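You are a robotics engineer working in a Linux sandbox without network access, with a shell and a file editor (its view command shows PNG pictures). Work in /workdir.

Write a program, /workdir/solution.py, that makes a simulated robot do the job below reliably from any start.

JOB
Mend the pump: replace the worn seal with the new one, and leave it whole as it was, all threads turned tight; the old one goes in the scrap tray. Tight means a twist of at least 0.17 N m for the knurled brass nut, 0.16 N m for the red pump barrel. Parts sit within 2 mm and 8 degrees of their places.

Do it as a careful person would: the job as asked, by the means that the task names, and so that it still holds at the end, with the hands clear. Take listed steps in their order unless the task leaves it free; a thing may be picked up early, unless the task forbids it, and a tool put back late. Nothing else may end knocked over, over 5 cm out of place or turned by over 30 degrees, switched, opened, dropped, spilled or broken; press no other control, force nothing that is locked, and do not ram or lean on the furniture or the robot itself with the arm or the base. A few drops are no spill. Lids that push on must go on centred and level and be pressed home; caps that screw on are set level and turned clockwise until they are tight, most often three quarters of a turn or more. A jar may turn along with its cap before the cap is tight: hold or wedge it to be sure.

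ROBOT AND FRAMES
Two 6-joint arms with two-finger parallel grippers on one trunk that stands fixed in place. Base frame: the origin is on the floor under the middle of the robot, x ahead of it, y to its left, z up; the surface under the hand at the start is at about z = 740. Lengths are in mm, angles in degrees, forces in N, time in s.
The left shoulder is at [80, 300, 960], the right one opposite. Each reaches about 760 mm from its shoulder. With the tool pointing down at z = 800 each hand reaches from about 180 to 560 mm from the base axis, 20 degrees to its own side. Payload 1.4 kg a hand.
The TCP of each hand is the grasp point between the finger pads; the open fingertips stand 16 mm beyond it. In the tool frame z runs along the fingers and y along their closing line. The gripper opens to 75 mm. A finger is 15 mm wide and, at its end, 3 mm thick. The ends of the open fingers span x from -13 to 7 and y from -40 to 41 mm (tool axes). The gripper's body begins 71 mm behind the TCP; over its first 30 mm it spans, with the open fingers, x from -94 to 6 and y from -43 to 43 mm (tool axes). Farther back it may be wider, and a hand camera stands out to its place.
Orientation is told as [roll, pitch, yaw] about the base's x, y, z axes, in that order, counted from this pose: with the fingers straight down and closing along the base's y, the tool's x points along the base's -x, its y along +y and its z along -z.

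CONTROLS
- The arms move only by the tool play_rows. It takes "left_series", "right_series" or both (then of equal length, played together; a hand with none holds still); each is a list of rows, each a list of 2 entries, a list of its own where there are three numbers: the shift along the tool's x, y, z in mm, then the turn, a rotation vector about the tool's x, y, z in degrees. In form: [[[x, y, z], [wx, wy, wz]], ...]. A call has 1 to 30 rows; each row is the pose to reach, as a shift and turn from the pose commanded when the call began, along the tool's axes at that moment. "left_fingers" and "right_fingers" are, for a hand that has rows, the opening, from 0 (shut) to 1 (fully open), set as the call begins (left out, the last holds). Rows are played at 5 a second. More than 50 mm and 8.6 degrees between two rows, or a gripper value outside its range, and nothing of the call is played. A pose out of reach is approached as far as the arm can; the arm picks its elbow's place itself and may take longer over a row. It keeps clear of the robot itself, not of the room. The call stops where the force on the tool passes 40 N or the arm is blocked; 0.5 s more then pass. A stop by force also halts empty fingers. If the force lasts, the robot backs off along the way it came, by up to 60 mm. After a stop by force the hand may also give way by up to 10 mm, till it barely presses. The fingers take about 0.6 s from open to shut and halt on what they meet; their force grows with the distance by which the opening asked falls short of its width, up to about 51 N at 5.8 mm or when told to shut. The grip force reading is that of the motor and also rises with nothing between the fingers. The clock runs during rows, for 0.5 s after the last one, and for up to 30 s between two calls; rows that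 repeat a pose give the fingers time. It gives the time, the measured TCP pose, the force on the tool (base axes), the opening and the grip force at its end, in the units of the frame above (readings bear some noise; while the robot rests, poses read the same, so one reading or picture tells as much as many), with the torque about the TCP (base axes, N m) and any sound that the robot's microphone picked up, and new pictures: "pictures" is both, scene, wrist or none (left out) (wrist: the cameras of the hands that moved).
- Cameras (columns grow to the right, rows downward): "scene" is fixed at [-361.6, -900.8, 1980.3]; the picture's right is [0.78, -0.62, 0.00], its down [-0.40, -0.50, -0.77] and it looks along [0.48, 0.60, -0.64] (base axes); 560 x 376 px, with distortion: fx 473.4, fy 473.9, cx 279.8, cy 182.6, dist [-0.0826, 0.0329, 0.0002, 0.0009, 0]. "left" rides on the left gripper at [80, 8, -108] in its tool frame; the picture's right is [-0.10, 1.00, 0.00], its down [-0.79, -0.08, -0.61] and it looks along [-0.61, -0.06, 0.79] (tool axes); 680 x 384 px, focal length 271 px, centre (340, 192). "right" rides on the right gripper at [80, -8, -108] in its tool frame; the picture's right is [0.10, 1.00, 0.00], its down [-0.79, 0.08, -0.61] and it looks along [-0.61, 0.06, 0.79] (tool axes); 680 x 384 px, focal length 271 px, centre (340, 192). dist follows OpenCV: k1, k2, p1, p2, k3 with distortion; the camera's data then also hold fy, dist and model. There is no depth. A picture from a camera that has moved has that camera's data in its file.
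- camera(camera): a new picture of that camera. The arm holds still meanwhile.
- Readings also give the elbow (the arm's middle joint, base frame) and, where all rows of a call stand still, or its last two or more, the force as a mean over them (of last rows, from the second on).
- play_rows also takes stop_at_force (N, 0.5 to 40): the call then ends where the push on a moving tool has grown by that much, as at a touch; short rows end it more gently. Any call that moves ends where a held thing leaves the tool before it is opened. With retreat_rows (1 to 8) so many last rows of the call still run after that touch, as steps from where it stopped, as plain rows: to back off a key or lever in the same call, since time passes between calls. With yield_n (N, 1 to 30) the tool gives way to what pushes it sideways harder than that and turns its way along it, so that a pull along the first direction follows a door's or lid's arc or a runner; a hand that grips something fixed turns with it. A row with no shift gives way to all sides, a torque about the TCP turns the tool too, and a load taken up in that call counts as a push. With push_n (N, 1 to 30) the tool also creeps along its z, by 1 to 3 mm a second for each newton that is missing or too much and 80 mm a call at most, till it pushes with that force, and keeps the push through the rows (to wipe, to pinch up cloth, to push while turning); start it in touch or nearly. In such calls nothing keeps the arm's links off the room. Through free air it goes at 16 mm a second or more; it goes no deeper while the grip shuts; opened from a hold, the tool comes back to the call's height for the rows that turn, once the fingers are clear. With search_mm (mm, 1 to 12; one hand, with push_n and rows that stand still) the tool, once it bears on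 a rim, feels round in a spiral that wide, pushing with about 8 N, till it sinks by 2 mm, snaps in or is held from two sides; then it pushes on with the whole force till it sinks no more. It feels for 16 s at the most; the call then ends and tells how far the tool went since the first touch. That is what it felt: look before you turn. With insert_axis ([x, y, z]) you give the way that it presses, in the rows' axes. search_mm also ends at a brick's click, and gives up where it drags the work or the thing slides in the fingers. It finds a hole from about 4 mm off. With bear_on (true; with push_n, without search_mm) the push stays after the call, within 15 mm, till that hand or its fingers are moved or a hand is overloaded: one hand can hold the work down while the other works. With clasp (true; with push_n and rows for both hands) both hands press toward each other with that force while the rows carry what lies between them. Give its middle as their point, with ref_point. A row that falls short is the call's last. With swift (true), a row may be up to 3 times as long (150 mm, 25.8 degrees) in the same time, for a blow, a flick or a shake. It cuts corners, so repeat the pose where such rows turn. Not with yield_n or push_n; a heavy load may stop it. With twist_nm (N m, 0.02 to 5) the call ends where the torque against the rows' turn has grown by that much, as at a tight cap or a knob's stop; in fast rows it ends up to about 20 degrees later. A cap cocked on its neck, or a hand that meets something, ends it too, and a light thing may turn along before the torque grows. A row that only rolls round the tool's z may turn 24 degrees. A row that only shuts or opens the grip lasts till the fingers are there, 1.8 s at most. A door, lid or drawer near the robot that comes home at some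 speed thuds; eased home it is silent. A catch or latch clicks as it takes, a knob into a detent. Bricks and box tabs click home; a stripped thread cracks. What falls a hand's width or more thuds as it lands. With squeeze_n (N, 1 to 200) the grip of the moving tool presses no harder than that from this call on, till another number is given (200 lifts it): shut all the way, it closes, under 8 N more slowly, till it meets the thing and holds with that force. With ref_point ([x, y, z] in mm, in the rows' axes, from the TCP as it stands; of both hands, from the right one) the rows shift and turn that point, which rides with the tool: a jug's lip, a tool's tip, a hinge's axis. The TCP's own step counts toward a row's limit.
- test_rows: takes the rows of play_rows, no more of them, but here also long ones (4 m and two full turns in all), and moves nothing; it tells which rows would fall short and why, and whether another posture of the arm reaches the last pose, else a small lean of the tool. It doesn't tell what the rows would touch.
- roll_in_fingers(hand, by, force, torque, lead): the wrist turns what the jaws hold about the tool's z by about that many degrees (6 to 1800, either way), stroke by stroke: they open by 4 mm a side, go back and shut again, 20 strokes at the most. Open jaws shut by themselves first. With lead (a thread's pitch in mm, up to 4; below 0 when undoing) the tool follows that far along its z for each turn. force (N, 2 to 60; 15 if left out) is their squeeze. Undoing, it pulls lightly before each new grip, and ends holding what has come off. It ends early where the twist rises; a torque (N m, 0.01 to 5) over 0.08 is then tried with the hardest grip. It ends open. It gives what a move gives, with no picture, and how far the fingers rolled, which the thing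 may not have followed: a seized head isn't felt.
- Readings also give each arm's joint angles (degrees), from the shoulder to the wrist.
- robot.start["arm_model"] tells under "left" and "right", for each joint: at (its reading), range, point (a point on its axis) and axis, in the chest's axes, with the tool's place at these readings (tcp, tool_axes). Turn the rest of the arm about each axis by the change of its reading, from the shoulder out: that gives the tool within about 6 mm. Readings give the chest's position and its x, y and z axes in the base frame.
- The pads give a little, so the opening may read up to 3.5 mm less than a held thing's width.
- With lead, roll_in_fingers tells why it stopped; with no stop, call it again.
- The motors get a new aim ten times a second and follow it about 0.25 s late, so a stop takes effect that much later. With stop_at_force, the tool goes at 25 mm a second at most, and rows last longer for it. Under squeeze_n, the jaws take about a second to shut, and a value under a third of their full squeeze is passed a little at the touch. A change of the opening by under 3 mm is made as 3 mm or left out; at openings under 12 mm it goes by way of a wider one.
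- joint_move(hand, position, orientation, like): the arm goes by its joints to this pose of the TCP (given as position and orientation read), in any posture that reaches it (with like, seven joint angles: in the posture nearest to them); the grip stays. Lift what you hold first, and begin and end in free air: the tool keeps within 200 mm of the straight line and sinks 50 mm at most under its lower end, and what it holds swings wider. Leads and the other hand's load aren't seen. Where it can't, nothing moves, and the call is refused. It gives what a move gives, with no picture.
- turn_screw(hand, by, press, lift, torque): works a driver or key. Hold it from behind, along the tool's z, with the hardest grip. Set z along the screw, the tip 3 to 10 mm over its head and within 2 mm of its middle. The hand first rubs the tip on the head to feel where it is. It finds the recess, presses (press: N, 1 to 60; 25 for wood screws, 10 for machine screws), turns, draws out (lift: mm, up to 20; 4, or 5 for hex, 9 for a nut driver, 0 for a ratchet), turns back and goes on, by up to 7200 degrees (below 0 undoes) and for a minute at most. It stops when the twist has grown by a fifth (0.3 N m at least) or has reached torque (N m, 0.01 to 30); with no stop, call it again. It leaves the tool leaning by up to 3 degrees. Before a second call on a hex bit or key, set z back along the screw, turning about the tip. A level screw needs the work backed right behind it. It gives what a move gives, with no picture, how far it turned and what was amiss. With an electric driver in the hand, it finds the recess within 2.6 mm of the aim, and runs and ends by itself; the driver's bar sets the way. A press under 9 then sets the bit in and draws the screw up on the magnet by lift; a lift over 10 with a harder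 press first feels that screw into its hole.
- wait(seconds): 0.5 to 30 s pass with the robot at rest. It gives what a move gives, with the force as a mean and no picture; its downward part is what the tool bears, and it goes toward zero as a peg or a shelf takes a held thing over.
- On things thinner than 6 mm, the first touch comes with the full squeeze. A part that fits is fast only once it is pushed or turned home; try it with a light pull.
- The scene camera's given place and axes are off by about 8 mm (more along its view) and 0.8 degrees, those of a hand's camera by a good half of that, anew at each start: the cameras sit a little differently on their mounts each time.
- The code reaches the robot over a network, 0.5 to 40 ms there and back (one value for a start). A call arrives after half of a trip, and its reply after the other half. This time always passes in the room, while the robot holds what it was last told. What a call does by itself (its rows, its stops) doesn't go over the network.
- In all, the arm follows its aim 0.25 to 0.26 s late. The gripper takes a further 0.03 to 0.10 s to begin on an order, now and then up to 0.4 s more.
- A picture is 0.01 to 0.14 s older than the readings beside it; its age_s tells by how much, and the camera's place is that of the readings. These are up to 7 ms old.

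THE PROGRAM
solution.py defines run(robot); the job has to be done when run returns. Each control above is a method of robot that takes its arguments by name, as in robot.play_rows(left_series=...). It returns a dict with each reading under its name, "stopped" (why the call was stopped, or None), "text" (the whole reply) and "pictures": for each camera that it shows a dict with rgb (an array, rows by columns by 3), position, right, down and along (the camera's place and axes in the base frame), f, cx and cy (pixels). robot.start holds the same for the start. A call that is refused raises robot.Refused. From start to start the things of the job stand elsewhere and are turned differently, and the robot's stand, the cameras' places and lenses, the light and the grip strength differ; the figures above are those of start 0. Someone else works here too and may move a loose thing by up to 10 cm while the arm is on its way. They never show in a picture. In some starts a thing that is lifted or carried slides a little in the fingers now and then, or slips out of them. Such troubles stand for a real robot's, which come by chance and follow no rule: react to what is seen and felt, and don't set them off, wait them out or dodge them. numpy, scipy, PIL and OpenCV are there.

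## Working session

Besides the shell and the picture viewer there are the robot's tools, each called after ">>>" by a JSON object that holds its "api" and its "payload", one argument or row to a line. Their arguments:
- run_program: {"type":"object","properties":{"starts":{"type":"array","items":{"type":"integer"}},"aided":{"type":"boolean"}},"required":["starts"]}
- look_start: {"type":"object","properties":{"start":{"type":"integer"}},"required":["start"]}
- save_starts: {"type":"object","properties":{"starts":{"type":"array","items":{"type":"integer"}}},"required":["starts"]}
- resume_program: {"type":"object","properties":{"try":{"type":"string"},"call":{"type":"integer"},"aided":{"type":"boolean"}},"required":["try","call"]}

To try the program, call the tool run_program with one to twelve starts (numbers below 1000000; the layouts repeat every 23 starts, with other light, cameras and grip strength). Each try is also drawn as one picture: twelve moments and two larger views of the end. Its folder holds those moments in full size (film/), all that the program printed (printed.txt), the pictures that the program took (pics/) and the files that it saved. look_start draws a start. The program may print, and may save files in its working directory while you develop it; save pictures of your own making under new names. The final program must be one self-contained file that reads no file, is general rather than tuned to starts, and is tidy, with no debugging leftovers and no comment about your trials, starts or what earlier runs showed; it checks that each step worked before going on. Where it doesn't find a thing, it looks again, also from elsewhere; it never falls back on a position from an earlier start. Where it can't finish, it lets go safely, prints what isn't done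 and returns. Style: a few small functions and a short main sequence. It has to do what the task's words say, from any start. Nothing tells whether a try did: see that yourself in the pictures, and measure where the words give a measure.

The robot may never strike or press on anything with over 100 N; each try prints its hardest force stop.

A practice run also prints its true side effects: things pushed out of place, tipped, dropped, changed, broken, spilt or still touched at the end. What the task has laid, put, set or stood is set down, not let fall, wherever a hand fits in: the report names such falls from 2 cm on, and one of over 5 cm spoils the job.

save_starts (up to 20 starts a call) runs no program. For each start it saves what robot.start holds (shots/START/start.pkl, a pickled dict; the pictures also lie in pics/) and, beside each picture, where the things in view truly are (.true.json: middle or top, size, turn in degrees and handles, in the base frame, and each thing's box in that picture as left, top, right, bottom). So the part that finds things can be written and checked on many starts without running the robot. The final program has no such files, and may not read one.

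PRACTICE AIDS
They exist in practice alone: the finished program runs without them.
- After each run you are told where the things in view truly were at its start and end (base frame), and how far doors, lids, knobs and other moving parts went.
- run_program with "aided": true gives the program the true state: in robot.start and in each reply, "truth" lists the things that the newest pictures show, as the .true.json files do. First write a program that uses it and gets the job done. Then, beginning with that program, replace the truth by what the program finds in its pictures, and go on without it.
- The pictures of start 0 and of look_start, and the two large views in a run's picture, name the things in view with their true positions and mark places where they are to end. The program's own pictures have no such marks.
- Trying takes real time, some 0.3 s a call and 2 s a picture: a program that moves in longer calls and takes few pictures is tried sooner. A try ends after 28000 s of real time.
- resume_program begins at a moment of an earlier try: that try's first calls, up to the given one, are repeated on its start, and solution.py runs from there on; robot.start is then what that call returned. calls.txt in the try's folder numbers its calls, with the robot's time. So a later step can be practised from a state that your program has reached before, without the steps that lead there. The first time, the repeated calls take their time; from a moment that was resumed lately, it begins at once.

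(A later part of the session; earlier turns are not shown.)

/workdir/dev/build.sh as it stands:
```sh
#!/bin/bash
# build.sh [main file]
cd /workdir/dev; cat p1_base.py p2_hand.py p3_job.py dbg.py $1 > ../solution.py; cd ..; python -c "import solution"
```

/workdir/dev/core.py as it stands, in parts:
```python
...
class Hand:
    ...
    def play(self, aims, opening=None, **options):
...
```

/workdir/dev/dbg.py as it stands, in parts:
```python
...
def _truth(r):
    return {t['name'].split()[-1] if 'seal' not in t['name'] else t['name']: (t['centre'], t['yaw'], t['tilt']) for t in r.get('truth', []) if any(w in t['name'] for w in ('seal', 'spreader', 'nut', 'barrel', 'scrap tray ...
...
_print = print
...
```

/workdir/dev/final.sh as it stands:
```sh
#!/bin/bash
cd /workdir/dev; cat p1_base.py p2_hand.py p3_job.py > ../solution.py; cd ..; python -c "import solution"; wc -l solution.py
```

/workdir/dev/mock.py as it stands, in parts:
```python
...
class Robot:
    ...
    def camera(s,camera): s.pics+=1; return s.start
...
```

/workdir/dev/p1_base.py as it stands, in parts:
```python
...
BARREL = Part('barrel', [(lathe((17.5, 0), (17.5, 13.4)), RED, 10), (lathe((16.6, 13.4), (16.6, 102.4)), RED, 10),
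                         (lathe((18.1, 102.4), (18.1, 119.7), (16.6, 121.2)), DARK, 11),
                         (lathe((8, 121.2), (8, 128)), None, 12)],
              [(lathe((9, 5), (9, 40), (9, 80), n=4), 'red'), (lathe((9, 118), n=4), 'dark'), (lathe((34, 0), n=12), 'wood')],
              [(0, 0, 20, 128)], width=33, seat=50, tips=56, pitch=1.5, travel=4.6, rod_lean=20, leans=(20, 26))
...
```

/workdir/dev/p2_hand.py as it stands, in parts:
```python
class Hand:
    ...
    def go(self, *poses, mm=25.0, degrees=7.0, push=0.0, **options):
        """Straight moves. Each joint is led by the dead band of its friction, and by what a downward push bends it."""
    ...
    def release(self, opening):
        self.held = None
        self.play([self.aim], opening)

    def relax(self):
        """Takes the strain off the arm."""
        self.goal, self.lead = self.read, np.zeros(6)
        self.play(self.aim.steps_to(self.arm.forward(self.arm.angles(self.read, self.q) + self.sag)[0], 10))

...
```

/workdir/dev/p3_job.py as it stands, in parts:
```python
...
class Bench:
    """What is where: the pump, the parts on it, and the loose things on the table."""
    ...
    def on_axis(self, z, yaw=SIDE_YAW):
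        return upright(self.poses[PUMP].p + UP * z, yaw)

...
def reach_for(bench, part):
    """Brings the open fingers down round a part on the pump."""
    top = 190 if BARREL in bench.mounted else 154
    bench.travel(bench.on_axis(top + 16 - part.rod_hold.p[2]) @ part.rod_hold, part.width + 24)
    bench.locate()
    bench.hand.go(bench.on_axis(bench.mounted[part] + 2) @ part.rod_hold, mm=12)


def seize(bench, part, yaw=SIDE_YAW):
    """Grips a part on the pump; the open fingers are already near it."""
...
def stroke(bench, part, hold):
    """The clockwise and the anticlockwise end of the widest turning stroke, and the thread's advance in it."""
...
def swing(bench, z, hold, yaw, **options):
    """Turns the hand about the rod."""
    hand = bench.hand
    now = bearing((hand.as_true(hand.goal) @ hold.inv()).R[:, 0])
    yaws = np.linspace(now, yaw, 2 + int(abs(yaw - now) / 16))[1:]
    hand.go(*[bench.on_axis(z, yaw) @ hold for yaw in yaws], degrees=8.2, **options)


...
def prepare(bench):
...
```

>>> {"api": "run_program", "payload": {
  "starts": [112,113,114,115,116,117,118,119,120,121,122,123]
}}

```text
start 112: the program ran to its end; ended at 1140 s after 703 calls; force stops 0; side effects: none; picture: runs/060_start112/film.png
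truly, at the start (base frame, mm): new seal middle [503.0, 27.0, 745.0], turned -63.0 degrees; red pump barrel middle [477.0, 155.0, 854.0], turned -90.0 degrees; scrap top [419.0, -8.0, 744.0], turned -177.0 degrees; front orange clip middle [432.0, -383.0, 776.0], turned to 80.0 degrees (shut 0.0, open 80.0); brush wheel middle [437.0, -240.0, 756.0], turned -75.0 degrees; blue cleaner tub middle [461.0, -375.0, 764.0], turned -90.0 degrees; brush wheel middle [517.0, -250.0, 756.0], turned -84.0 degrees; paddle wheel middle [512.0, -185.0, 756.0], turned -100.0 degrees; black handle middle [470.0, -130.0, 751.0], turned -86.0 degrees; yellow sponge middle [437.0, -500.0, 767.0], turned -76.0 degrees; clear cleaner lid middle [517.0, -565.0, 758.0], turned -87.0 degrees; leaflet middle [711.0, 269.0, 873.0], turned -88.0 degrees; scrap tray middle [419.0, -8.0, 751.0], turned -177.0 degrees; leaflet middle [726.0, -375.0, 873.0], turned -90.0 degrees; sixteen tooth sprocket middle [351.0, -694.0, 777.0], turned -119.0 degrees
truly, at the end (base frame, mm): red pump barrel middle [477.0, 155.0, 854.0], turned -23.0 degrees; worn seal middle [419.0, -10.0, 749.0], turned -125.0 degrees; scrap top [419.0, -8.0, 744.0], turned -177.0 degrees; front orange clip middle [432.0, -383.0, 776.0], turned to 80.0 degrees (shut 0.0, open 80.0); blue cleaner tub middle [461.0, -375.0, 764.0], turned -90.0 degrees; brush wheel middle [437.0, -240.0, 756.0], turned -75.0 degrees; back orange clip middle [512.0, -383.0, 776.0], turned to 80.0 degrees (shut 0.0, open 80.0); yellow sponge middle [437.0, -500.0, 767.0], turned -76.0 degrees; brush wheel middle [517.0, -250.0, 756.0], turned -84.0 degrees; paddle wheel middle [512.0, -185.0, 756.0], turned -100.0 degrees; black handle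 middle [470.0, -130.0, 751.0], turned -86.0 degrees; clear cleaner lid middle [517.0, -565.0, 758.0], turned -87.0 degrees; sixteen tooth sprocket middle [351.0, -694.0, 777.0], turned -119.0 degrees; scrap tray middle [419.0, -8.0, 751.0], turned -177.0 degrees; thirteen tooth sprocket middle [445.0, -702.0, 777.0], turned -112.0 degrees; leaflet middle [726.0, -375.0, 873.0], turned -90.0 degrees
truly, parts that move: front orange clip turns from 0 (shut) to 80 (open) degrees: 80 at the start, 80 to 80 on the way, 80 at the end; back orange clip turns from 0 (shut) to 80 (open) degrees: 80 at the start, 80 to 80 on the way, 80 at the end
The new seal is on, 0.8 mm from its place.
The spreader is on, 0.5 mm from its place.
The nut is tight, at 0.29 N m.
The nut is on, 0.3 mm from its place.
The barrel is tight, at 0.30 N m.
The barrel is on, 0.2 mm from its place.
The pump is mended.

start 113: the program ran to its end; ended at 1150 s after 680 calls; force stops 0; side effects: none; picture: runs/060_start113/film.png
truly, at the start (base frame, mm): new seal middle [355.0, -10.0, 745.0], turned 142.0 degrees; red pump barrel middle [477.0, 105.0, 854.0], turned -90.0 degrees; scrap top [467.0, -73.0, 744.0], turned 40.0 degrees; brush wheel middle [437.0, -290.0, 756.0], turned -75.0 degrees; front orange clip middle [432.0, -433.0, 776.0], turned to 80.0 degrees (shut 0.0, open 80.0); brush wheel middle [517.0, -300.0, 756.0], turned -84.0 degrees; paddle wheel middle [512.0, -235.0, 756.0], turned -100.0 degrees; blue cleaner tub middle [461.0, -425.0, 764.0], turned -90.0 degrees; black handle middle [470.0, -180.0, 751.0], turned -86.0 degrees; back orange clip middle [512.0, -433.0, 776.0], turned to 80.0 degrees (shut 0.0, open 80.0); yellow sponge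 middle [437.0, -550.0, 767.0], turned -76.0 degrees; scrap tray middle [467.0, -73.0, 751.0], turned 40.0 degrees; leaflet middle [726.0, -425.0, 873.0], turned -90.0 degrees; clear cleaner lid middle [517.0, -615.0, 758.0], turned -87.0 degrees; leaflet middle [752.0, 103.0, 873.0], turned -111.0 degrees
truly, at the end (base frame, mm): red pump barrel middle [477.0, 105.0, 854.0], turned -21.0 degrees; worn seal middle [470.0, -80.0, 749.0], turned -128.0 degrees; scrap top [467.0, -73.0, 744.0], turned 40.0 degrees; front orange clip middle [432.0, -433.0, 776.0], turned to 80.0 degrees (shut 0.0, open 80.0); brush wheel middle [437.0, -290.0, 756.0], turned -75.0 degrees; blue cleaner tub middle [461.0, -425.0, 764.0], turned -90.0 degrees; back orange clip middle [512.0, -433.0, 776.0], turned to 80.0 degrees (shut 0.0, open 80.0); brush wheel middle [517.0, -300.0, 756.0], turned -84.0 degrees; paddle wheel middle [512.0, -235.0, 756.0], turned -100.0 degrees; black handle middle [470.0, -180.0, 751.0], turned -86.0 degrees; yellow sponge middle [437.0, -550.0, 767.0], turned -76.0 degrees; scrap tray middle [467.0, -73.0, 751.0], turned 40.0 degrees; clear cleaner lid middle [517.0, -615.0, 758.0], turned -87.0 degrees; leaflet middle [726.0, -425.0, 873.0], turned -90.0 degrees
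truly, parts that move: front orange clip turns from 0 (shut) to 80 (open) degrees: 80 at the start, 80 to 80 on the way, 80 at the end; back orange clip turns from 0 (shut) to 80 (open) degrees: 80 at the start, 80 to 80 on the way, 80 at the end
The new seal is on, 0.4 mm from its place.
The spreader is on, 0.1 mm from its place.
The nut is tight, at 0.33 N m.
The nut is on, 0.3 mm from its place.
The barrel is tight, at 0.46 N m.
The barrel is on, 0.3 mm from its place.
The pump is mended.

start 114: the program ran to its end; ended at 1312 s after 811 calls; force stops 0; side effects: none; picture: runs/060_start114/film.png
truly, at the start (base frame, mm): new seal middle [435.0, 185.0, 745.0], turned -159.0 degrees; red pump barrel middle [527.0, 155.0, 854.0], turned -90.0 degrees; scrap top [406.0, 65.0, 744.0], turned -84.0 degrees; front orange clip middle [482.0, -383.0, 776.0], turned to 80.0 degrees (shut 0.0, open 80.0); brush wheel middle [487.0, -240.0, 756.0], turned -75.0 degrees; blue cleaner tub middle [511.0, -375.0, 764.0], turned -90.0 degrees; back orange clip middle [562.0, -383.0, 776.0], turned to 80.0 degrees (shut 0.0, open 80.0); brush wheel middle [567.0, -250.0, 756.0], turned -84.0 degrees; paddle wheel middle [562.0, -185.0, 756.0], turned -100.0 degrees; yellow sponge middle [487.0, -500.0, 767.0], turned -76.0 degrees; black handle middle [520.0, -130.0, 751.0], turned -86.0 degrees; scrap tray middle [406.0, 65.0, 751.0], turned -84.0 degrees; clear cleaner lid middle [567.0, -565.0, 758.0], turned -87.0 degrees; leaflet middle [731.0, 238.0, 873.0], turned -102.0 degrees; leaflet middle [776.0, -375.0, 873.0], turned -90.0 degrees
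truly, at the end (base frame, mm): red pump barrel middle [527.0, 155.0, 854.0], turned 102.0 degrees; worn seal middle [410.0, 54.0, 749.0], turned -108.0 degrees; scrap top [405.0, 63.0, 744.0], turned -84.0 degrees; front orange clip middle [482.0, -383.0, 776.0], turned to 80.0 degrees (shut 0.0, open 80.0); brush wheel middle [487.0, -240.0, 756.0], turned -75.0 degrees; blue cleaner tub middle [511.0, -375.0, 764.0], turned -90.0 degrees; yellow sponge middle [487.0, -500.0, 767.0], turned -76.0 degrees; back orange clip middle [562.0, -383.0, 776.0], turned to 80.0 degrees (shut 0.0, open 80.0); brush wheel middle [567.0, -250.0, 756.0], turned -84.0 degrees; scrap tray middle [405.0, 63.0, 751.0], turned -84.0 degrees; paddle wheel middle [562.0, -185.0, 756.0], turned -100.0 degrees; black handle middle [520.0, -130.0, 751.0], turned -86.0 degrees; clear cleaner lid middle [567.0, -565.0, 758.0], turned -87.0 degrees; sixteen tooth sprocket middle [401.0, -694.0, 777.0], turned -119.0 degrees; thirteen tooth sprocket middle [495.0, -702.0, 777.0], turned -112.0 degrees
truly, parts that move: front orange clip turns from 0 (shut) to 80 (open) degrees: 80 at the start, 80 to 80 on the way, 80 at the end; back orange clip turns from 0 (shut) to 80 (open) degrees: 80 at the start, 80 to 80 on the way, 80 at the end
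The new seal is on, 0.1 mm from its place.
The spreader is on, 0.2 mm from its place.
The nut is tight, at 0.31 N m.
The nut is on, 0.2 mm from its place.
The barrel is tight, at 0.46 N m.
The barrel is on, 1.0 mm from its place.
The pump is mended.

start 115: the program ran to its end; ended at 1093 s after 654 calls; force stops 0; side effects: none; picture: runs/060_start115/film.png
truly, at the start (base frame, mm): new seal middle [575.0, 188.0, 745.0], turned -85.0 degrees; red pump barrel middle [477.0, 205.0, 854.0], turned -90.0 degrees; scrap top [501.0, 58.0, 744.0], turned -42.0 degrees; front orange clip middle [432.0, -333.0, 776.0], turned to 80.0 degrees (shut 0.0, open 80.0); blue cleaner tub middle [461.0, -325.0, 764.0], turned -90.0 degrees; back orange clip middle [512.0, -333.0, 776.0], turned to 80.0 degrees (shut 0.0, open 80.0); brush wheel middle [437.0, -190.0, 756.0], turned -75.0 degrees; yellow sponge middle [437.0, -450.0, 767.0], turned -76.0 degrees; paddle wheel middle [512.0, -135.0, 756.0], turned -100.0 degrees; black handle middle [470.0, -80.0, 751.0], turned -86.0 degrees; clear cleaner lid middle [517.0, -515.0, 758.0], turned -87.0 degrees; scrap tray middle [501.0, 58.0, 751.0], turned -42.0 degrees; leaflet middle [726.0, -325.0, 873.0], turned -90.0 degrees; leaflet middle [747.0, 125.0, 873.0], turned -91.0 degrees
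truly, at the end (base frame, mm): red pump barrel middle [477.0, 205.0, 854.0], turned -51.0 degrees; worn seal middle [504.0, 50.0, 749.0], turned -114.0 degrees; scrap top [501.0, 58.0, 744.0], turned -42.0 degrees; front orange clip middle [432.0, -333.0, 776.0], turned to 80.0 degrees (shut 0.0, open 80.0); yellow sponge middle [437.0, -450.0, 767.0], turned -76.0 degrees; blue cleaner tub middle [461.0, -325.0, 764.0], turned -90.0 degrees; back orange clip middle [512.0, -333.0, 776.0], turned to 80.0 degrees (shut 0.0, open 80.0); brush wheel middle [437.0, -190.0, 756.0], turned -75.0 degrees; brush wheel middle [517.0, -200.0, 756.0], turned -84.0 degrees; clear cleaner lid middle [517.0, -515.0, 758.0], turned -87.0 degrees; sixteen tooth sprocket middle [351.0, -644.0, 777.0], turned -119.0 degrees; paddle wheel middle [512.0, -135.0, 756.0], turned -100.0 degrees; black handle middle [470.0, -80.0, 751.0], turned -86.0 degrees; thirteen tooth sprocket middle [445.0, -652.0, 777.0], turned -112.0 degrees; scrap tray middle [501.0, 58.0, 751.0], turned -42.0 degrees; leaflet middle [726.0, -325.0, 873.0], turned -90.0 degrees
truly, parts that move: front orange clip turns from 0 (shut) to 80 (open) degrees: 80 at the start, 80 to 80 on the way, 80 at the end; back orange clip turns from 0 (shut) to 80 (open) degrees: 80 at the start, 80 to 80 on the way, 80 at the end
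The new seal is on, 0.4 mm from its place.
The spreader is on, 0.1 mm from its place.
The nut is tight, at 0.29 N m.
The nut is on, 0.3 mm from its place.
The barrel is tight, at 0.37 N m.
The barrel is on, 0.3 mm from its place.
The pump is mended.

start 116: the program ran to its end; ended at 1133 s after 665 calls; force stops 0; side effects: none; picture: runs/060_start116/film.png
truly, at the start (base frame, mm): new seal middle [538.0, 7.0, 745.0], turned -40.0 degrees; red pump barrel middle [477.0, 105.0, 854.0], turned -90.0 degrees; scrap top [358.0, -49.0, 744.0], turned 162.0 degrees; brush wheel middle [437.0, -290.0, 756.0], turned -75.0 degrees; brush wheel middle [517.0, -300.0, 756.0], turned -84.0 degrees; front orange clip middle [432.0, -433.0, 776.0], turned to 80.0 degrees (shut 0.0, open 80.0); paddle wheel middle [512.0, -235.0, 756.0], turned -100.0 degrees; black handle middle [470.0, -180.0, 751.0], turned -86.0 degrees; blue cleaner tub middle [461.0, -425.0, 764.0], turned -90.0 degrees; back orange clip middle [512.0, -433.0, 776.0], turned to 80.0 degrees (shut 0.0, open 80.0); yellow sponge middle [437.0, -550.0, 767.0], turned -76.0 degrees; scrap tray middle [358.0, -49.0, 751.0], turned 162.0 degrees; leaflet middle [726.0, -425.0, 873.0], turned -90.0 degrees; clear cleaner lid middle [517.0, -615.0, 758.0], turned -87.0 degrees; leaflet middle [739.0, 32.0, 873.0], turned -96.0 degrees
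truly, at the end (base frame, mm): red pump barrel middle [477.0, 105.0, 854.0], turned -17.0 degrees; worn seal middle [357.0, -52.0, 749.0], turned -135.0 degrees; scrap top [358.0, -49.0, 744.0], turned 162.0 degrees; front orange clip middle [432.0, -433.0, 776.0], turned to 80.0 degrees (shut 0.0, open 80.0); brush wheel middle [437.0, -290.0, 756.0], turned -75.0 degrees; blue cleaner tub middle [461.0, -425.0, 764.0], turned -90.0 degrees; back orange clip middle [512.0, -433.0, 776.0], turned to 80.0 degrees (shut 0.0, open 80.0); brush wheel middle [517.0, -300.0, 756.0], turned -84.0 degrees; yellow sponge middle [437.0, -550.0, 767.0], turned -76.0 degrees; paddle wheel middle [512.0, -235.0, 756.0], turned -100.0 degrees; black handle middle [470.0, -180.0, 751.0], turned -86.0 degrees; scrap tray middle [358.0, -49.0, 751.0], turned 162.0 degrees; clear cleaner lid middle [517.0, -615.0, 758.0], turned -87.0 degrees; leaflet middle [726.0, -425.0, 873.0], turned -90.0 degrees
truly, parts that move: front orange clip turns from 0 (shut) to 80 (open) degrees: 80 at the start, 80 to 80 on the way, 80 at the end; back orange clip turns from 0 (shut) to 80 (open) degrees: 80 at the start, 80 to 80 on the way, 80 at the end
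The new seal is on, 0.6 mm from its place.
The spreader is on, 0.1 mm from its place.
The nut is tight, at 0.29 N m.
The nut is on, 0.3 mm from its place.
The barrel is tight, at 0.29 N m.
The barrel is on, 0.1 mm from its place.
The pump is mended.

start 117: the program ran to its end; ended at 1220 s after 721 calls; force stops 0; side effects: none; picture: runs/060_start117/film.png
truly, at the start (base frame, mm): new seal middle [446.0, 162.0, 745.0], turned -142.0 degrees; red pump barrel middle [477.0, 55.0, 854.0], turned -90.0 degrees; scrap top [432.0, -113.0, 744.0], turned 85.0 degrees; brush wheel middle [437.0, -340.0, 756.0], turned -75.0 degrees; black handle middle [470.0, -230.0, 751.0], turned -86.0 degrees; paddle wheel middle [512.0, -285.0, 756.0], turned -100.0 degrees; brush wheel middle [517.0, -350.0, 756.0], turned -84.0 degrees; front orange clip middle [432.0, -483.0, 776.0], turned to 80.0 degrees (shut 0.0, open 80.0); blue cleaner tub middle [461.0, -475.0, 764.0], turned -90.0 degrees; scrap tray middle [432.0, -113.0, 751.0], turned 85.0 degrees; back orange clip middle [512.0, -483.0, 776.0], turned to 80.0 degrees (shut 0.0, open 80.0); yellow sponge middle [437.0, -600.0, 767.0], turned -76.0 degrees; leaflet middle [726.0, -475.0, 873.0], turned -90.0 degrees; clear cleaner lid middle [517.0, -665.0, 758.0], turned -87.0 degrees; leaflet middle [730.0, 52.0, 873.0], turned -87.0 degrees
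truly, at the end (base frame, mm): red pump barrel middle [477.0, 55.0, 854.0], turned -22.0 degrees; worn seal middle [430.0, -120.0, 749.0], turned -133.0 degrees; scrap top [432.0, -113.0, 744.0], turned 85.0 degrees; brush wheel middle [437.0, -340.0, 756.0], turned -75.0 degrees; front orange clip middle [432.0, -483.0, 776.0], turned to 80.0 degrees (shut 0.0, open 80.0); blue cleaner tub middle [461.0, -475.0, 764.0], turned -90.0 degrees; brush wheel middle [517.0, -350.0, 756.0], turned -84.0 degrees; black handle middle [470.0, -230.0, 751.0], turned -86.0 degrees; paddle wheel middle [512.0, -285.0, 756.0], turned -100.0 degrees; back orange clip middle [512.0, -483.0, 776.0], turned to 80.0 degrees (shut 0.0, open 80.0); yellow sponge middle [437.0, -600.0, 767.0], turned -76.0 degrees; scrap tray middle [432.0, -113.0, 751.0], turned 85.0 degrees; clear cleaner lid middle [517.0, -665.0, 758.0], turned -87.0 degrees; leaflet middle [726.0, -475.0, 873.0], turned -90.0 degrees
truly, parts that move: front orange clip turns from 0 (shut) to 80 (open) degrees: 80 at the start, 80 to 80 on the way, 80 at the end; back orange clip turns from 0 (shut) to 80 (open) degrees: 80 at the start, 80 to 80 on the way, 80 at the end
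The new seal is on, 0.4 mm from its place.
The spreader is on, 0.1 mm from its place.
The nut is tight, at 0.35 N m.
The nut is on, 0.0 mm from its place.
The barrel is tight, at 0.30 N m.
The barrel is on, 0.3 mm from its place.
The pump is mended.

start 118: the program ran to its end; ended at 1121 s after 676 calls; force stops 0; side effects: none; picture: runs/060_start118/film.png
truly, at the start (base frame, mm): new seal middle [514.0, 265.0, 745.0], turned 40.0 degrees; red pump barrel middle [477.0, 155.0, 854.0], turned -90.0 degrees; scrap top [366.0, 76.0, 744.0], turned -139.0 degrees; front orange clip middle [432.0, -383.0, 776.0], turned to 80.0 degrees (shut 0.0, open 80.0); brush wheel middle [437.0, -240.0, 756.0], turned -75.0 degrees; blue cleaner tub middle [461.0, -375.0, 764.0], turned -90.0 degrees; back orange clip middle [512.0, -383.0, 776.0], turned to 80.0 degrees (shut 0.0, open 80.0); brush wheel middle [517.0, -250.0, 756.0], turned -84.0 degrees; black handle middle [470.0, -130.0, 751.0], turned -86.0 degrees; yellow sponge middle [437.0, -500.0, 767.0], turned -76.0 degrees; scrap tray middle [366.0, 76.0, 751.0], turned -139.0 degrees; clear cleaner lid middle [517.0, -565.0, 758.0], turned -87.0 degrees; leaflet middle [726.0, -375.0, 873.0], turned -90.0 degrees; leaflet middle [691.0, 103.0, 873.0], turned -82.0 degrees
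truly, at the end (base frame, mm): red pump barrel middle [477.0, 155.0, 854.0], turned -28.0 degrees; worn seal middle [365.0, 74.0, 749.0], turned -122.0 degrees; scrap top [366.0, 76.0, 744.0], turned -139.0 degrees; front orange clip middle [432.0, -383.0, 776.0], turned to 80.0 degrees (shut 0.0, open 80.0); blue cleaner tub middle [461.0, -375.0, 764.0], turned -90.0 degrees; brush wheel middle [437.0, -240.0, 756.0], turned -75.0 degrees; back orange clip middle [512.0, -383.0, 776.0], turned to 80.0 degrees (shut 0.0, open 80.0); yellow sponge middle [437.0, -500.0, 767.0], turned -76.0 degrees; brush wheel middle [517.0, -250.0, 756.0], turned -84.0 degrees; scrap tray middle [366.0, 76.0, 751.0], turned -139.0 degrees; paddle wheel middle [512.0, -185.0, 756.0], turned -100.0 degrees; black handle middle [470.0, -130.0, 751.0], turned -86.0 degrees; clear cleaner lid middle [517.0, -565.0, 758.0], turned -87.0 degrees; sixteen tooth sprocket middle [351.0, -694.0, 777.0], turned -119.0 degrees; thirteen tooth sprocket middle [445.0, -702.0, 777.0], turned -112.0 degrees; leaflet middle [726.0, -375.0, 873.0], turned -90.0 degrees
truly, parts that move: front orange clip turns from 0 (shut) to 80 (open) degrees: 80 at the start, 80 to 80 on the way, 80 at the end; back orange clip turns from 0 (shut) to 80 (open) degrees: 80 at the start, 80 to 80 on the way, 80 at the end
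The new seal is on, 0.4 mm from its place.
The spreader is on, 0.1 mm from its place.
The nut is tight, at 0.30 N m.
The nut is on, 0.3 mm from its place.
The barrel is tight, at 0.31 N m.
The barrel is on, 0.3 mm from its place.
The pump is mended.

start 119: the program ran to its end; ended at 1118 s after 689 calls; force stops 0; side effects: none; picture: runs/060_start119/film.png
truly, at the start (base frame, mm): new seal middle [444.0, 208.0, 745.0], turned -18.0 degrees; red pump barrel middle [477.0, 105.0, 854.0], turned -90.0 degrees; scrap top [449.0, -30.0, 744.0], turned -87.0 degrees; brush wheel middle [437.0, -290.0, 756.0], turned -75.0 degrees; brush wheel middle [517.0, -300.0, 756.0], turned -84.0 degrees; front orange clip middle [432.0, -433.0, 776.0], turned to 80.0 degrees (shut 0.0, open 80.0); paddle wheel middle [512.0, -235.0, 756.0], turned -100.0 degrees; black handle middle [470.0, -180.0, 751.0], turned -86.0 degrees; blue cleaner tub middle [461.0, -425.0, 764.0], turned -90.0 degrees; back orange clip middle [512.0, -433.0, 776.0], turned to 80.0 degrees (shut 0.0, open 80.0); yellow sponge middle [437.0, -550.0, 767.0], turned -76.0 degrees; scrap tray middle [449.0, -30.0, 751.0], turned -87.0 degrees; leaflet middle [726.0, -425.0, 873.0], turned -90.0 degrees; leaflet middle [694.0, 97.0, 873.0], turned -91.0 degrees; clear cleaner lid middle [517.0, -615.0, 758.0], turned -87.0 degrees
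truly, at the end (base frame, mm): red pump barrel middle [477.0, 105.0, 854.0], turned -16.0 degrees; worn seal middle [453.0, -35.0, 749.0], turned -125.0 degrees; scrap top [449.0, -30.0, 744.0], turned -87.0 degrees; front orange clip middle [432.0, -433.0, 776.0], turned to 80.0 degrees (shut 0.0, open 80.0); brush wheel middle [437.0, -290.0, 756.0], turned -75.0 degrees; blue cleaner tub middle [461.0, -425.0, 764.0], turned -90.0 degrees; back orange clip middle [512.0, -433.0, 776.0], turned to 80.0 degrees (shut 0.0, open 80.0); brush wheel middle [517.0, -300.0, 756.0], turned -84.0 degrees; paddle wheel middle [512.0, -235.0, 756.0], turned -100.0 degrees; black handle middle [470.0, -180.0, 751.0], turned -86.0 degrees; yellow sponge middle [437.0, -550.0, 767.0], turned -76.0 degrees; clear cleaner lid middle [517.0, -615.0, 758.0], turned -87.0 degrees; scrap tray middle [449.0, -30.0, 751.0], turned -87.0 degrees; leaflet middle [726.0, -425.0, 873.0], turned -90.0 degrees
truly, parts that move: front orange clip turns from 0 (shut) to 80 (open) degrees: 80 at the start, 80 to 80 on the way, 80 at the end; back orange clip turns from 0 (shut) to 80 (open) degrees: 80 at the start, 80 to 80 on the way, 80 at the end
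Setback: the new seal is not in the fingers
The new seal is on, 0.5 mm from its place.
The spreader is on, 0.7 mm from its place.
The nut is tight, at 0.29 N m.
The nut is on, 0.3 mm from its place.
The barrel is tight, at 0.31 N m.
The barrel is on, 0.2 mm from its place.
The pump is mended.

start 120: the program ran to its end; ended at 1202 s after 758 calls; force stops 0; side effects: none; picture: runs/060_start120/film.png
truly, at the start (base frame, mm): new seal middle [371.0, 50.0, 745.0], turned -133.0 degrees; red pump barrel middle [477.0, 55.0, 854.0], turned -90.0 degrees; scrap top [423.0, -151.0, 744.0], turned 79.0 degrees; brush wheel middle [437.0, -340.0, 756.0], turned -75.0 degrees; black handle middle [470.0, -230.0, 751.0], turned -86.0 degrees; paddle wheel middle [512.0, -285.0, 756.0], turned -100.0 degrees; brush wheel middle [517.0, -350.0, 756.0], turned -84.0 degrees; scrap tray middle [423.0, -151.0, 751.0], turned 79.0 degrees; front orange clip middle [432.0, -483.0, 776.0], turned to 80.0 degrees (shut 0.0, open 80.0); blue cleaner tub middle [461.0, -475.0, 764.0], turned -90.0 degrees; back orange clip middle [512.0, -483.0, 776.0], turned to 80.0 degrees (shut 0.0, open 80.0); yellow sponge middle [437.0, -600.0, 767.0], turned -76.0 degrees; leaflet middle [726.0, -475.0, 873.0], turned -90.0 degrees; leaflet middle [659.0, 21.0, 873.0], turned -86.0 degrees; clear cleaner lid middle [517.0, -665.0, 758.0], turned -87.0 degrees
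truly, at the end (base frame, mm): red pump barrel middle [477.0, 55.0, 854.0], turned -19.0 degrees; worn seal middle [422.0, -153.0, 749.0], turned -137.0 degrees; scrap top [423.0, -151.0, 744.0], turned 79.0 degrees; brush wheel middle [437.0, -340.0, 756.0], turned -75.0 degrees; front orange clip middle [432.0, -483.0, 776.0], turned to 80.0 degrees (shut 0.0, open 80.0); black handle middle [470.0, -230.0, 751.0], turned -86.0 degrees; blue cleaner tub middle [461.0, -475.0, 764.0], turned -90.0 degrees; brush wheel middle [517.0, -350.0, 756.0], turned -84.0 degrees; paddle wheel middle [512.0, -285.0, 756.0], turned -100.0 degrees; back orange clip middle [512.0, -483.0, 776.0], turned to 80.0 degrees (shut 0.0, open 80.0); scrap tray middle [423.0, -151.0, 751.0], turned 79.0 degrees; yellow sponge middle [437.0, -600.0, 767.0], turned -76.0 degrees; clear cleaner lid middle [517.0, -665.0, 758.0], turned -87.0 degrees; leaflet middle [726.0, -475.0, 873.0], turned -90.0 degrees
truly, parts that move: front orange clip turns from 0 (shut) to 80 (open) degrees: 80 at the start, 80 to 80 on the way, 80 at the end; back orange clip turns from 0 (shut) to 80 (open) degrees: 80 at the start, 80 to 80 on the way, 80 at the end
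The new seal is on, 0.3 mm from its place.
The spreader is on, 0.1 mm from its place.
The nut is tight, at 0.29 N m.
The nut is on, 0.2 mm from its place.
The barrel is tight, at 0.29 N m.
The barrel is on, 0.2 mm from its place.
The pump is mended.

start 121: the program ran to its end; ended at 1226 s after 758 calls; force stops 0; side effects: none; picture: runs/060_start121/film.png
truly, at the start (base frame, mm): new seal middle [407.0, 86.0, 745.0], turned 1.0 degrees; red pump barrel middle [477.0, 105.0, 854.0], turned -90.0 degrees; scrap top [400.0, -31.0, 744.0], turned 122.0 degrees; brush wheel middle [437.0, -290.0, 756.0], turned -75.0 degrees; brush wheel middle [517.0, -300.0, 756.0], turned -84.0 degrees; front orange clip middle [432.0, -433.0, 776.0], turned to 80.0 degrees (shut 0.0, open 80.0); paddle wheel middle [512.0, -235.0, 756.0], turned -100.0 degrees; black handle middle [470.0, -180.0, 751.0], turned -86.0 degrees; blue cleaner tub middle [461.0, -425.0, 764.0], turned -90.0 degrees; back orange clip middle [512.0, -433.0, 776.0], turned to 80.0 degrees (shut 0.0, open 80.0); yellow sponge middle [437.0, -550.0, 767.0], turned -76.0 degrees; scrap tray middle [400.0, -31.0, 751.0], turned 122.0 degrees; leaflet middle [726.0, -425.0, 873.0], turned -90.0 degrees; clear cleaner lid middle [517.0, -615.0, 758.0], turned -87.0 degrees; leaflet middle [737.0, 115.0, 873.0], turned -90.0 degrees
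truly, at the end (base frame, mm): red pump barrel middle [477.0, 105.0, 854.0], turned -20.0 degrees; worn seal middle [397.0, -36.0, 749.0], turned -130.0 degrees; scrap top [400.0, -31.0, 744.0], turned 122.0 degrees; front orange clip middle [432.0, -433.0, 776.0], turned to 80.0 degrees (shut 0.0, open 80.0); brush wheel middle [437.0, -290.0, 756.0], turned -75.0 degrees; blue cleaner tub middle [461.0, -425.0, 764.0], turned -90.0 degrees; back orange clip middle [512.0, -433.0, 776.0], turned to 80.0 degrees (shut 0.0, open 80.0); brush wheel middle [517.0, -300.0, 756.0], turned -84.0 degrees; yellow sponge middle [437.0, -550.0, 767.0], turned -76.0 degrees; paddle wheel middle [512.0, -235.0, 756.0], turned -100.0 degrees; black handle middle [470.0, -180.0, 751.0], turned -86.0 degrees; clear cleaner lid middle [517.0, -615.0, 758.0], turned -87.0 degrees; scrap tray middle [400.0, -31.0, 751.0], turned 122.0 degrees; leaflet middle [726.0, -425.0, 873.0], turned -90.0 degrees; sixteen tooth sprocket middle [351.0, -744.0, 777.0], turned -119.0 degrees; twenty-one tooth sprocket middle [239.0, -746.0, 777.0], turned -107.0 degrees
truly, parts that move: front orange clip turns from 0 (shut) to 80 (open) degrees: 80 at the start, 80 to 80 on the way, 80 at the end; back orange clip turns from 0 (shut) to 80 (open) degrees: 80 at the start, 80 to 80 on the way, 80 at the end
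The new seal is on, 0.7 mm from its place.
The spreader is on, 0.3 mm from its place.
The nut is tight, at 0.29 N m.
The nut is on, 0.3 mm from its place.
The barrel is tight, at 0.29 N m.
The barrel is on, 0.2 mm from its place.
The pump is mended.

start 122: the program ran to its end; ended at 1128 s after 682 calls; force stops 0; side effects: none; picture: runs/060_start122/film.png
truly, at the start (base frame, mm): new seal middle [539.0, -72.0, 745.0], turned -16.0 degrees; red pump barrel middle [477.0, 105.0, 854.0], turned -90.0 degrees; scrap top [402.0, -56.0, 744.0], turned -56.0 degrees; brush wheel middle [437.0, -290.0, 756.0], turned -75.0 degrees; front orange clip middle [432.0, -433.0, 776.0], turned to 80.0 degrees (shut 0.0, open 80.0); brush wheel middle [517.0, -300.0, 756.0], turned -84.0 degrees; paddle wheel middle [512.0, -235.0, 756.0], turned -100.0 degrees; blue cleaner tub middle [461.0, -425.0, 764.0], turned -90.0 degrees; black handle middle [470.0, -180.0, 751.0], turned -86.0 degrees; back orange clip middle [512.0, -433.0, 776.0], turned to 80.0 degrees (shut 0.0, open 80.0); yellow sponge middle [437.0, -550.0, 767.0], turned -76.0 degrees; scrap tray middle [402.0, -56.0, 751.0], turned -56.0 degrees; leaflet middle [677.0, 188.0, 873.0], turned -99.0 degrees; leaflet middle [726.0, -425.0, 873.0], turned -90.0 degrees; clear cleaner lid middle [517.0, -615.0, 758.0], turned -87.0 degrees
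truly, at the end (base frame, mm): red pump barrel middle [477.0, 105.0, 854.0], turned -22.0 degrees; worn seal middle [405.0, -60.0, 749.0], turned -131.0 degrees; scrap top [403.0, -54.0, 744.0], turned -56.0 degrees; front orange clip middle [432.0, -433.0, 776.0], turned to 80.0 degrees (shut 0.0, open 80.0); brush wheel middle [437.0, -290.0, 756.0], turned -75.0 degrees; blue cleaner tub middle [461.0, -425.0, 764.0], turned -90.0 degrees; back orange clip middle [512.0, -433.0, 776.0], turned to 80.0 degrees (shut 0.0, open 80.0); brush wheel middle [517.0, -300.0, 756.0], turned -84.0 degrees; yellow sponge middle [437.0, -550.0, 767.0], turned -76.0 degrees; paddle wheel middle [512.0, -235.0, 756.0], turned -100.0 degrees; black handle middle [470.0, -180.0, 751.0], turned -86.0 degrees; scrap tray middle [403.0, -54.0, 751.0], turned -56.0 degrees; clear cleaner lid middle [517.0, -615.0, 758.0], turned -87.0 degrees; leaflet middle [677.0, 188.0, 873.0], turned -99.0 degrees; leaflet middle [726.0, -425.0, 873.0], turned -90.0 degrees
truly, parts that move: front orange clip turns from 0 (shut) to 80 (open) degrees: 80 at the start, 80 to 80 on the way, 80 at the end; back orange clip turns from 0 (shut) to 80 (open) degrees: 80 at the start, 80 to 80 on the way, 80 at the end
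The new seal is on, 0.9 mm from its place.
The spreader is on, 0.7 mm from its place.
The nut is tight, at 0.29 N m.
The nut is on, 0.6 mm from its place.
The barrel is tight, at 0.36 N m.
The barrel is on, 0.2 mm from its place.
The pump is mended.

start 123: the program ran to its end; ended at 1066 s after 643 calls; force stops 0; side effects: none; picture: runs/060_start123/film.png
truly, at the start (base frame, mm): new seal middle [468.0, 2.0, 745.0], turned 102.0 degrees; red pump barrel middle [477.0, 155.0, 854.0], turned -90.0 degrees; scrap top [552.0, -31.0, 744.0], turned 8.0 degrees; front orange clip middle [432.0, -383.0, 776.0], turned to 80.0 degrees (shut 0.0, open 80.0); brush wheel middle [437.0, -240.0, 756.0], turned -75.0 degrees; blue cleaner tub middle [461.0, -375.0, 764.0], turned -90.0 degrees; brush wheel middle [517.0, -250.0, 756.0], turned -84.0 degrees; paddle wheel middle [512.0, -185.0, 756.0], turned -100.0 degrees; black handle middle [470.0, -130.0, 751.0], turned -86.0 degrees; yellow sponge middle [437.0, -500.0, 767.0], turned -76.0 degrees; clear cleaner lid middle [517.0, -565.0, 758.0], turned -87.0 degrees; leaflet middle [726.0, -375.0, 873.0], turned -90.0 degrees; scrap tray middle [552.0, -31.0, 751.0], turned 8.0 degrees; leaflet middle [789.0, 98.0, 873.0], turned -87.0 degrees
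truly, at the end (base frame, mm): red pump barrel middle [477.0, 155.0, 854.0], turned -20.0 degrees; worn seal middle [552.0, -35.0, 749.0], turned -111.0 degrees; scrap top [552.0, -31.0, 744.0], turned 8.0 degrees; front orange clip middle [432.0, -383.0, 776.0], turned to 80.0 degrees (shut 0.0, open 80.0); blue cleaner tub middle [461.0, -375.0, 764.0], turned -90.0 degrees; brush wheel middle [437.0, -240.0, 756.0], turned -75.0 degrees; yellow sponge middle [437.0, -500.0, 767.0], turned -76.0 degrees; back orange clip middle [512.0, -383.0, 776.0], turned to 80.0 degrees (shut 0.0, open 80.0); brush wheel middle [517.0, -250.0, 756.0], turned -84.0 degrees; paddle wheel middle [512.0, -185.0, 756.0], turned -100.0 degrees; black handle middle [470.0, -130.0, 751.0], turned -86.0 degrees; clear cleaner lid middle [517.0, -565.0, 758.0], turned -87.0 degrees; sixteen tooth sprocket middle [351.0, -694.0, 777.0], turned -119.0 degrees; thirteen tooth sprocket middle [445.0, -702.0, 777.0], turned -112.0 degrees; leaflet middle [726.0, -375.0, 873.0], turned -90.0 degrees
truly, parts that move: front orange clip turns from 0 (shut) to 80 (open) degrees: 80 at the start, 80 to 80 on the way, 80 at the end; back orange clip turns from 0 (shut) to 80 (open) degrees: 80 at the start, 80 to 80 on the way, 80 at the end
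The new seal is on, 0.6 mm from its place.
The spreader is on, 0.2 mm from its place.
The nut is tight, at 0.30 N m.
The nut is on, 0.2 mm from its place.
The barrel is tight, at 0.29 N m.
The barrel is on, 0.2 mm from its place.
The pump is mended.
```

View /workdir/runs/060_start114/film.png

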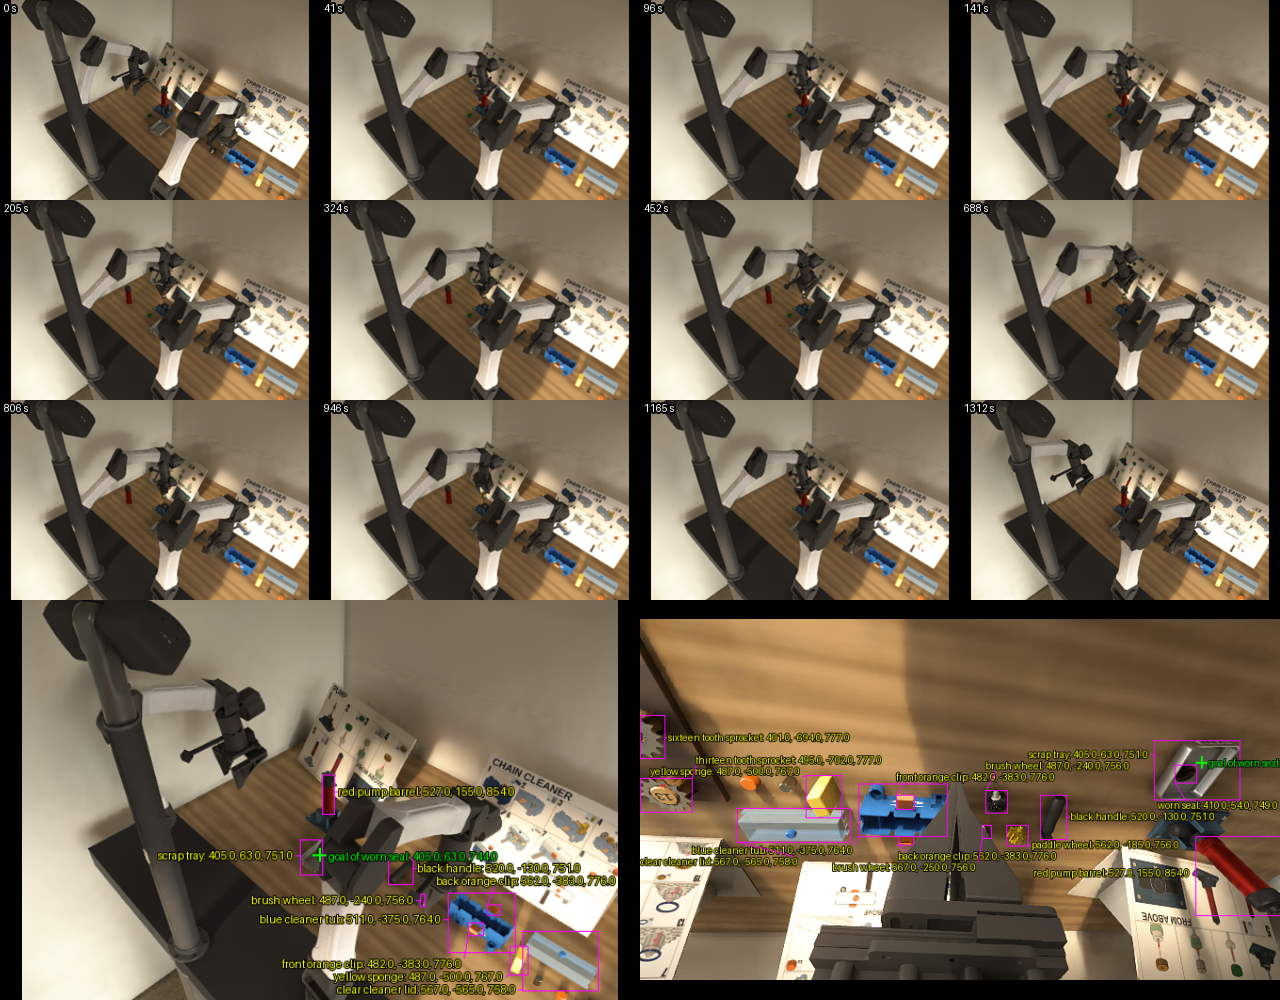

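```bash
cd /workdir/runs; ls 060_start114 060_start119; ls 060_start114/pics | wc -l; ls 060_start114/pics | tail -12; tail -32 060_start114/calls.txt | tr '\n' '|'; grep -H "GAUGE barrel" 0*_start45/trace.txt 0*_start22/trace.txt; cat ../dev/res2.py
```

```text
060_start114:
calls.txt
film
film.png
pics
printed.txt
solution.py

060_start119:
calls.txt
film
film.png
pics
printed.txt
solution.py
544
835_left.json
835_left.png
863_right.json
863_right.png
864_right.json
864_right.png
865_left.json
865_left.png
866_right.json
866_right.png
871_left.json
871_left.png
780 1275.4 s play_rows|781 1276.1 s play_rows|782 1277.4 s play_rows|783 1278.2 s play_rows|784 1279.5 s play_rows|785 1280.2 s play_rows|786 1281.5 s play_rows|787 1282.2 s play_rows|788 1283.5 s play_rows|789 1284.2 s play_rows|790 1285.5 s play_rows|791 1286.2 s play_rows|792 1287.6 s play_rows|793 1288.3 s play_rows|794 1289.6 s play_rows|795 1290.3 s play_rows|796 1291.6 s play_rows|797 1292.3 s play_rows|798 1293.2 s play_rows|799 1294.6 s play_rows|800 1296.0 s play_rows|801 1297.7 s play_rows|802 1301.6 s play_rows|803 1301.6 s camera|804 1301.7 s camera|805 1301.8 s camera|806 1301.9 s camera|807 1307.0 s play_rows|808 1307.7 s play_rows|809 1308.4 s play_rows|810 1312.0 s play_rows|811 1312.0 s camera|051_start45/trace.txt:   GAUGE barrel 50.21 truth ([527.0, 155.0, 854.0], -27.0, 0)
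# res2.py main.py run:snapname[:k] ...  -> builds solution.py with several snaps; main uses state(robot)
import sys, pickle, glob, subprocess
SS=[]
for a in sys.argv[2:]:
    run,name,*k=a.split(':'); run='/workdir/runs/'+run
    d=pickle.load(open(run+'/log.pkl','rb'))
    calls=[l.split() for l in open(run+'/calls.txt')]
    calls=[(int(c[0]),float(c[1]),c[3]) for c in calls if c and c[0].isdigit()]
    s=[s for s in d['snaps'] if s['name'].startswith(name)][int(k[0]) if k else 0]
    s['call']=s['calls']+len(calls)-d['ncalls']; SS.append(s)
    print(run.split('/')[-1],s['name'],s['time'],'call',s['call'],calls[s['call']-1])
open('/tmp/S.py','w').write('SS = '+repr(SS)+"\ndef state(robot): return min(SS, key=lambda s: abs(s['time'] - robot.start['time']))\n"+open(sys.argv[1]).read())
subprocess.run(['./build.sh','/tmp/S.py'])
```

```bash
cd /workdir/dev; cat > /tmp/chk.py <<'E'

def main(robot):
    for side in ('left','right'):
        if side not in robot.start.get('pictures', {}):
            robot.start.setdefault('pictures', {})[side] = robot.camera(camera=side)['pictures'][side]
    bench = Bench(Hand(robot, 'left'), Hand(robot, 'right')); hand = bench.hand
    prepare(bench)
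    first, last, advance = stroke(bench, BARREL, BARREL.rod_hold)
    reach_for(bench, BARREL)
    mid = (first + last) / 2
    def sweep(y0, n, d):
        out = []
        for k in range(1, n):
            hand.go(bench.on_axis(50, y0 + d * k) @ BARREL.rod_hold); hand.play([hand.aim] * 4)
            t = _truth(robot.camera(camera='left')).get('barrel')
            out.append((float(hand.torque[2]), t and t[1]))
            if abs(hand.torque[2]) > .62: break
        return out
    swing(bench, 50, BARREL.rod_hold, mid + 25)
    _print('open', sweep(mid + 25, 6, -2))
    seize(bench, BARREL, mid + 15)
    _print('gripped', sweep(mid + 15, 16, -2))
    hand.relax(); hand.release(57)
E
./build.sh /tmp/chk.py
```

```text
(no output)
```

>>> {"api": "resume_program", "payload": {
  "try": "060_start114",
  "call": 811,
  "aided": true
}}

```text
start 114: the program ran to its end; ended at 1361 s after 50 calls; force stops 0; side effects: none; picture: runs/061_start114/film.png
truly, at the start (base frame, mm): new seal middle [435.0, 185.0, 745.0], turned -159.0 degrees; red pump barrel middle [527.0, 155.0, 854.0], turned -90.0 degrees; scrap top [406.0, 65.0, 744.0], turned -84.0 degrees; front orange clip middle [482.0, -383.0, 776.0], turned to 80.0 degrees (shut 0.0, open 80.0); brush wheel middle [487.0, -240.0, 756.0], turned -75.0 degrees; blue cleaner tub middle [511.0, -375.0, 764.0], turned -90.0 degrees; back orange clip middle [562.0, -383.0, 776.0], turned to 80.0 degrees (shut 0.0, open 80.0); brush wheel middle [567.0, -250.0, 756.0], turned -84.0 degrees; paddle wheel middle [562.0, -185.0, 756.0], turned -100.0 degrees; yellow sponge middle [487.0, -500.0, 767.0], turned -76.0 degrees; black handle middle [520.0, -130.0, 751.0], turned -86.0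 degrees; scrap tray middle [406.0, 65.0, 751.0], turned -84.0 degrees; clear cleaner lid middle [567.0, -565.0, 758.0], turned -87.0 degrees; leaflet middle [731.0, 238.0, 873.0], turned -102.0 degrees; leaflet middle [776.0, -375.0, 873.0], turned -90.0 degrees
truly, at the end (base frame, mm): red pump barrel middle [527.0, 155.0, 854.0], turned 102.0 degrees; worn seal middle [410.0, 54.0, 749.0], turned -108.0 degrees; scrap top [405.0, 63.0, 744.0], turned -84.0 degrees; scrap tray middle [405.0, 63.0, 751.0], turned -84.0 degrees; leaflet middle [731.0, 238.0, 873.0], turned -102.0 degrees; front orange clip middle [482.0, -383.0, 776.0], turned to 80.0 degrees (shut 0.0, open 80.0); brush wheel middle [487.0, -240.0, 756.0], turned -75.0 degrees; blue cleaner tub middle [511.0, -375.0, 764.0], turned -90.0 degrees; black handle middle [520.0, -130.0, 751.0], turned -86.0 degrees; yellow sponge middle [487.0, -500.0, 767.0], turned -76.0 degrees; back orange clip middle [562.0, -383.0, 776.0], turned to 80.0 degrees (shut 0.0, open 80.0); paddle wheel middle [562.0, -185.0, 756.0], turned -100.0 degrees; clear cleaner lid middle [567.0, -565.0, 758.0], turned -87.0 degrees; twenty-one tooth sprocket middle [289.0, -696.0, 777.0], turned -107.0 degrees; sixteen tooth sprocket middle [401.0, -694.0, 777.0], turned -119.0 degrees; thirteen tooth sprocket middle [495.0, -702.0, 777.0], turned -112.0 degrees
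truly, parts that move: front orange clip turns from 0 (shut) to 80 (open) degrees: 80 at the start, 80 to 80 on the way, 80 at the end; back orange clip turns from 0 (shut) to 80 (open) degrees: 80 at the start, 80 to 80 on the way, 80 at the end
open [(0.03, 102.0), (0.05, 102.0), (0.05, 102.0), (0.06, 102.0), (0.08, 102.0)]
gripped [(0.38, 102.0), (0.71, 102.0)]
real 30 cpu 2 pics 10 last []
```

```bash
cd /workdir/dev; ./final.sh; cmp ../solution.py ../runs/060_start123/solution.py && echo same; cat > /tmp/st.py <<'E'
import glob, cv2, numpy as np
ims=[]
for n in range(112,124):
    d=f'/workdir/runs/060_start{n}'
    C=[l.split() for l in open(d+'/calls.txt') if l[0].isdigit()]
    P=sorted([p for p in glob.glob(d+'/pics/*.png') if not p.split('/')[-1].startswith('000')], key=lambda p:int(p.split('/')[-1].split('_')[0]))
    cam=[k for k,c in enumerate(C) if c[3]=='camera']
    P=P[-len(cam):]
    side=['right' in p.split('/')[-1] for p in P]
    # gauge: right,right,left,right in a row
    G=[i for i in range(3,len(cam)) if cam[i]-cam[i-3]==3 and side[i-3:i+1]==[True,True,False,True]]
    T=[float(C[cam[i]][1]) for i in G]
    j=[j for j in range(1,len(G)) if T[j]-T[j-1]>190][0]
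    im=cv2.imread(P[G[j]]); f=im.astype(int); g=(f[...,1]>f[...,2]*1.4)&(f[...,1]>f[...,0]*1.4)&(f[...,1]>50); g[200:]=0; g[:,:200]=0
    y,x=np.median(np.argwhere(g),0).astype(int)
    im=np.pad(im,((60,60),(60,60),(0,0)))[y+25:y+105,x+20:x+100][::-1,::-1]
    im=cv2.resize(im,None,fx=2.6,fy=2.6,interpolation=cv2.INTER_CUBIC); cv2.putText(im,str(n),(3,15),0,.5,(0,255,255),1); ims.append(im)
cv2.imwrite('/tmp/m.png',np.vstack([np.hstack(ims[:6]),np.hstack(ims[6:])]))
E
python /tmp/st.py
```

```text
1215 solution.py
same
```

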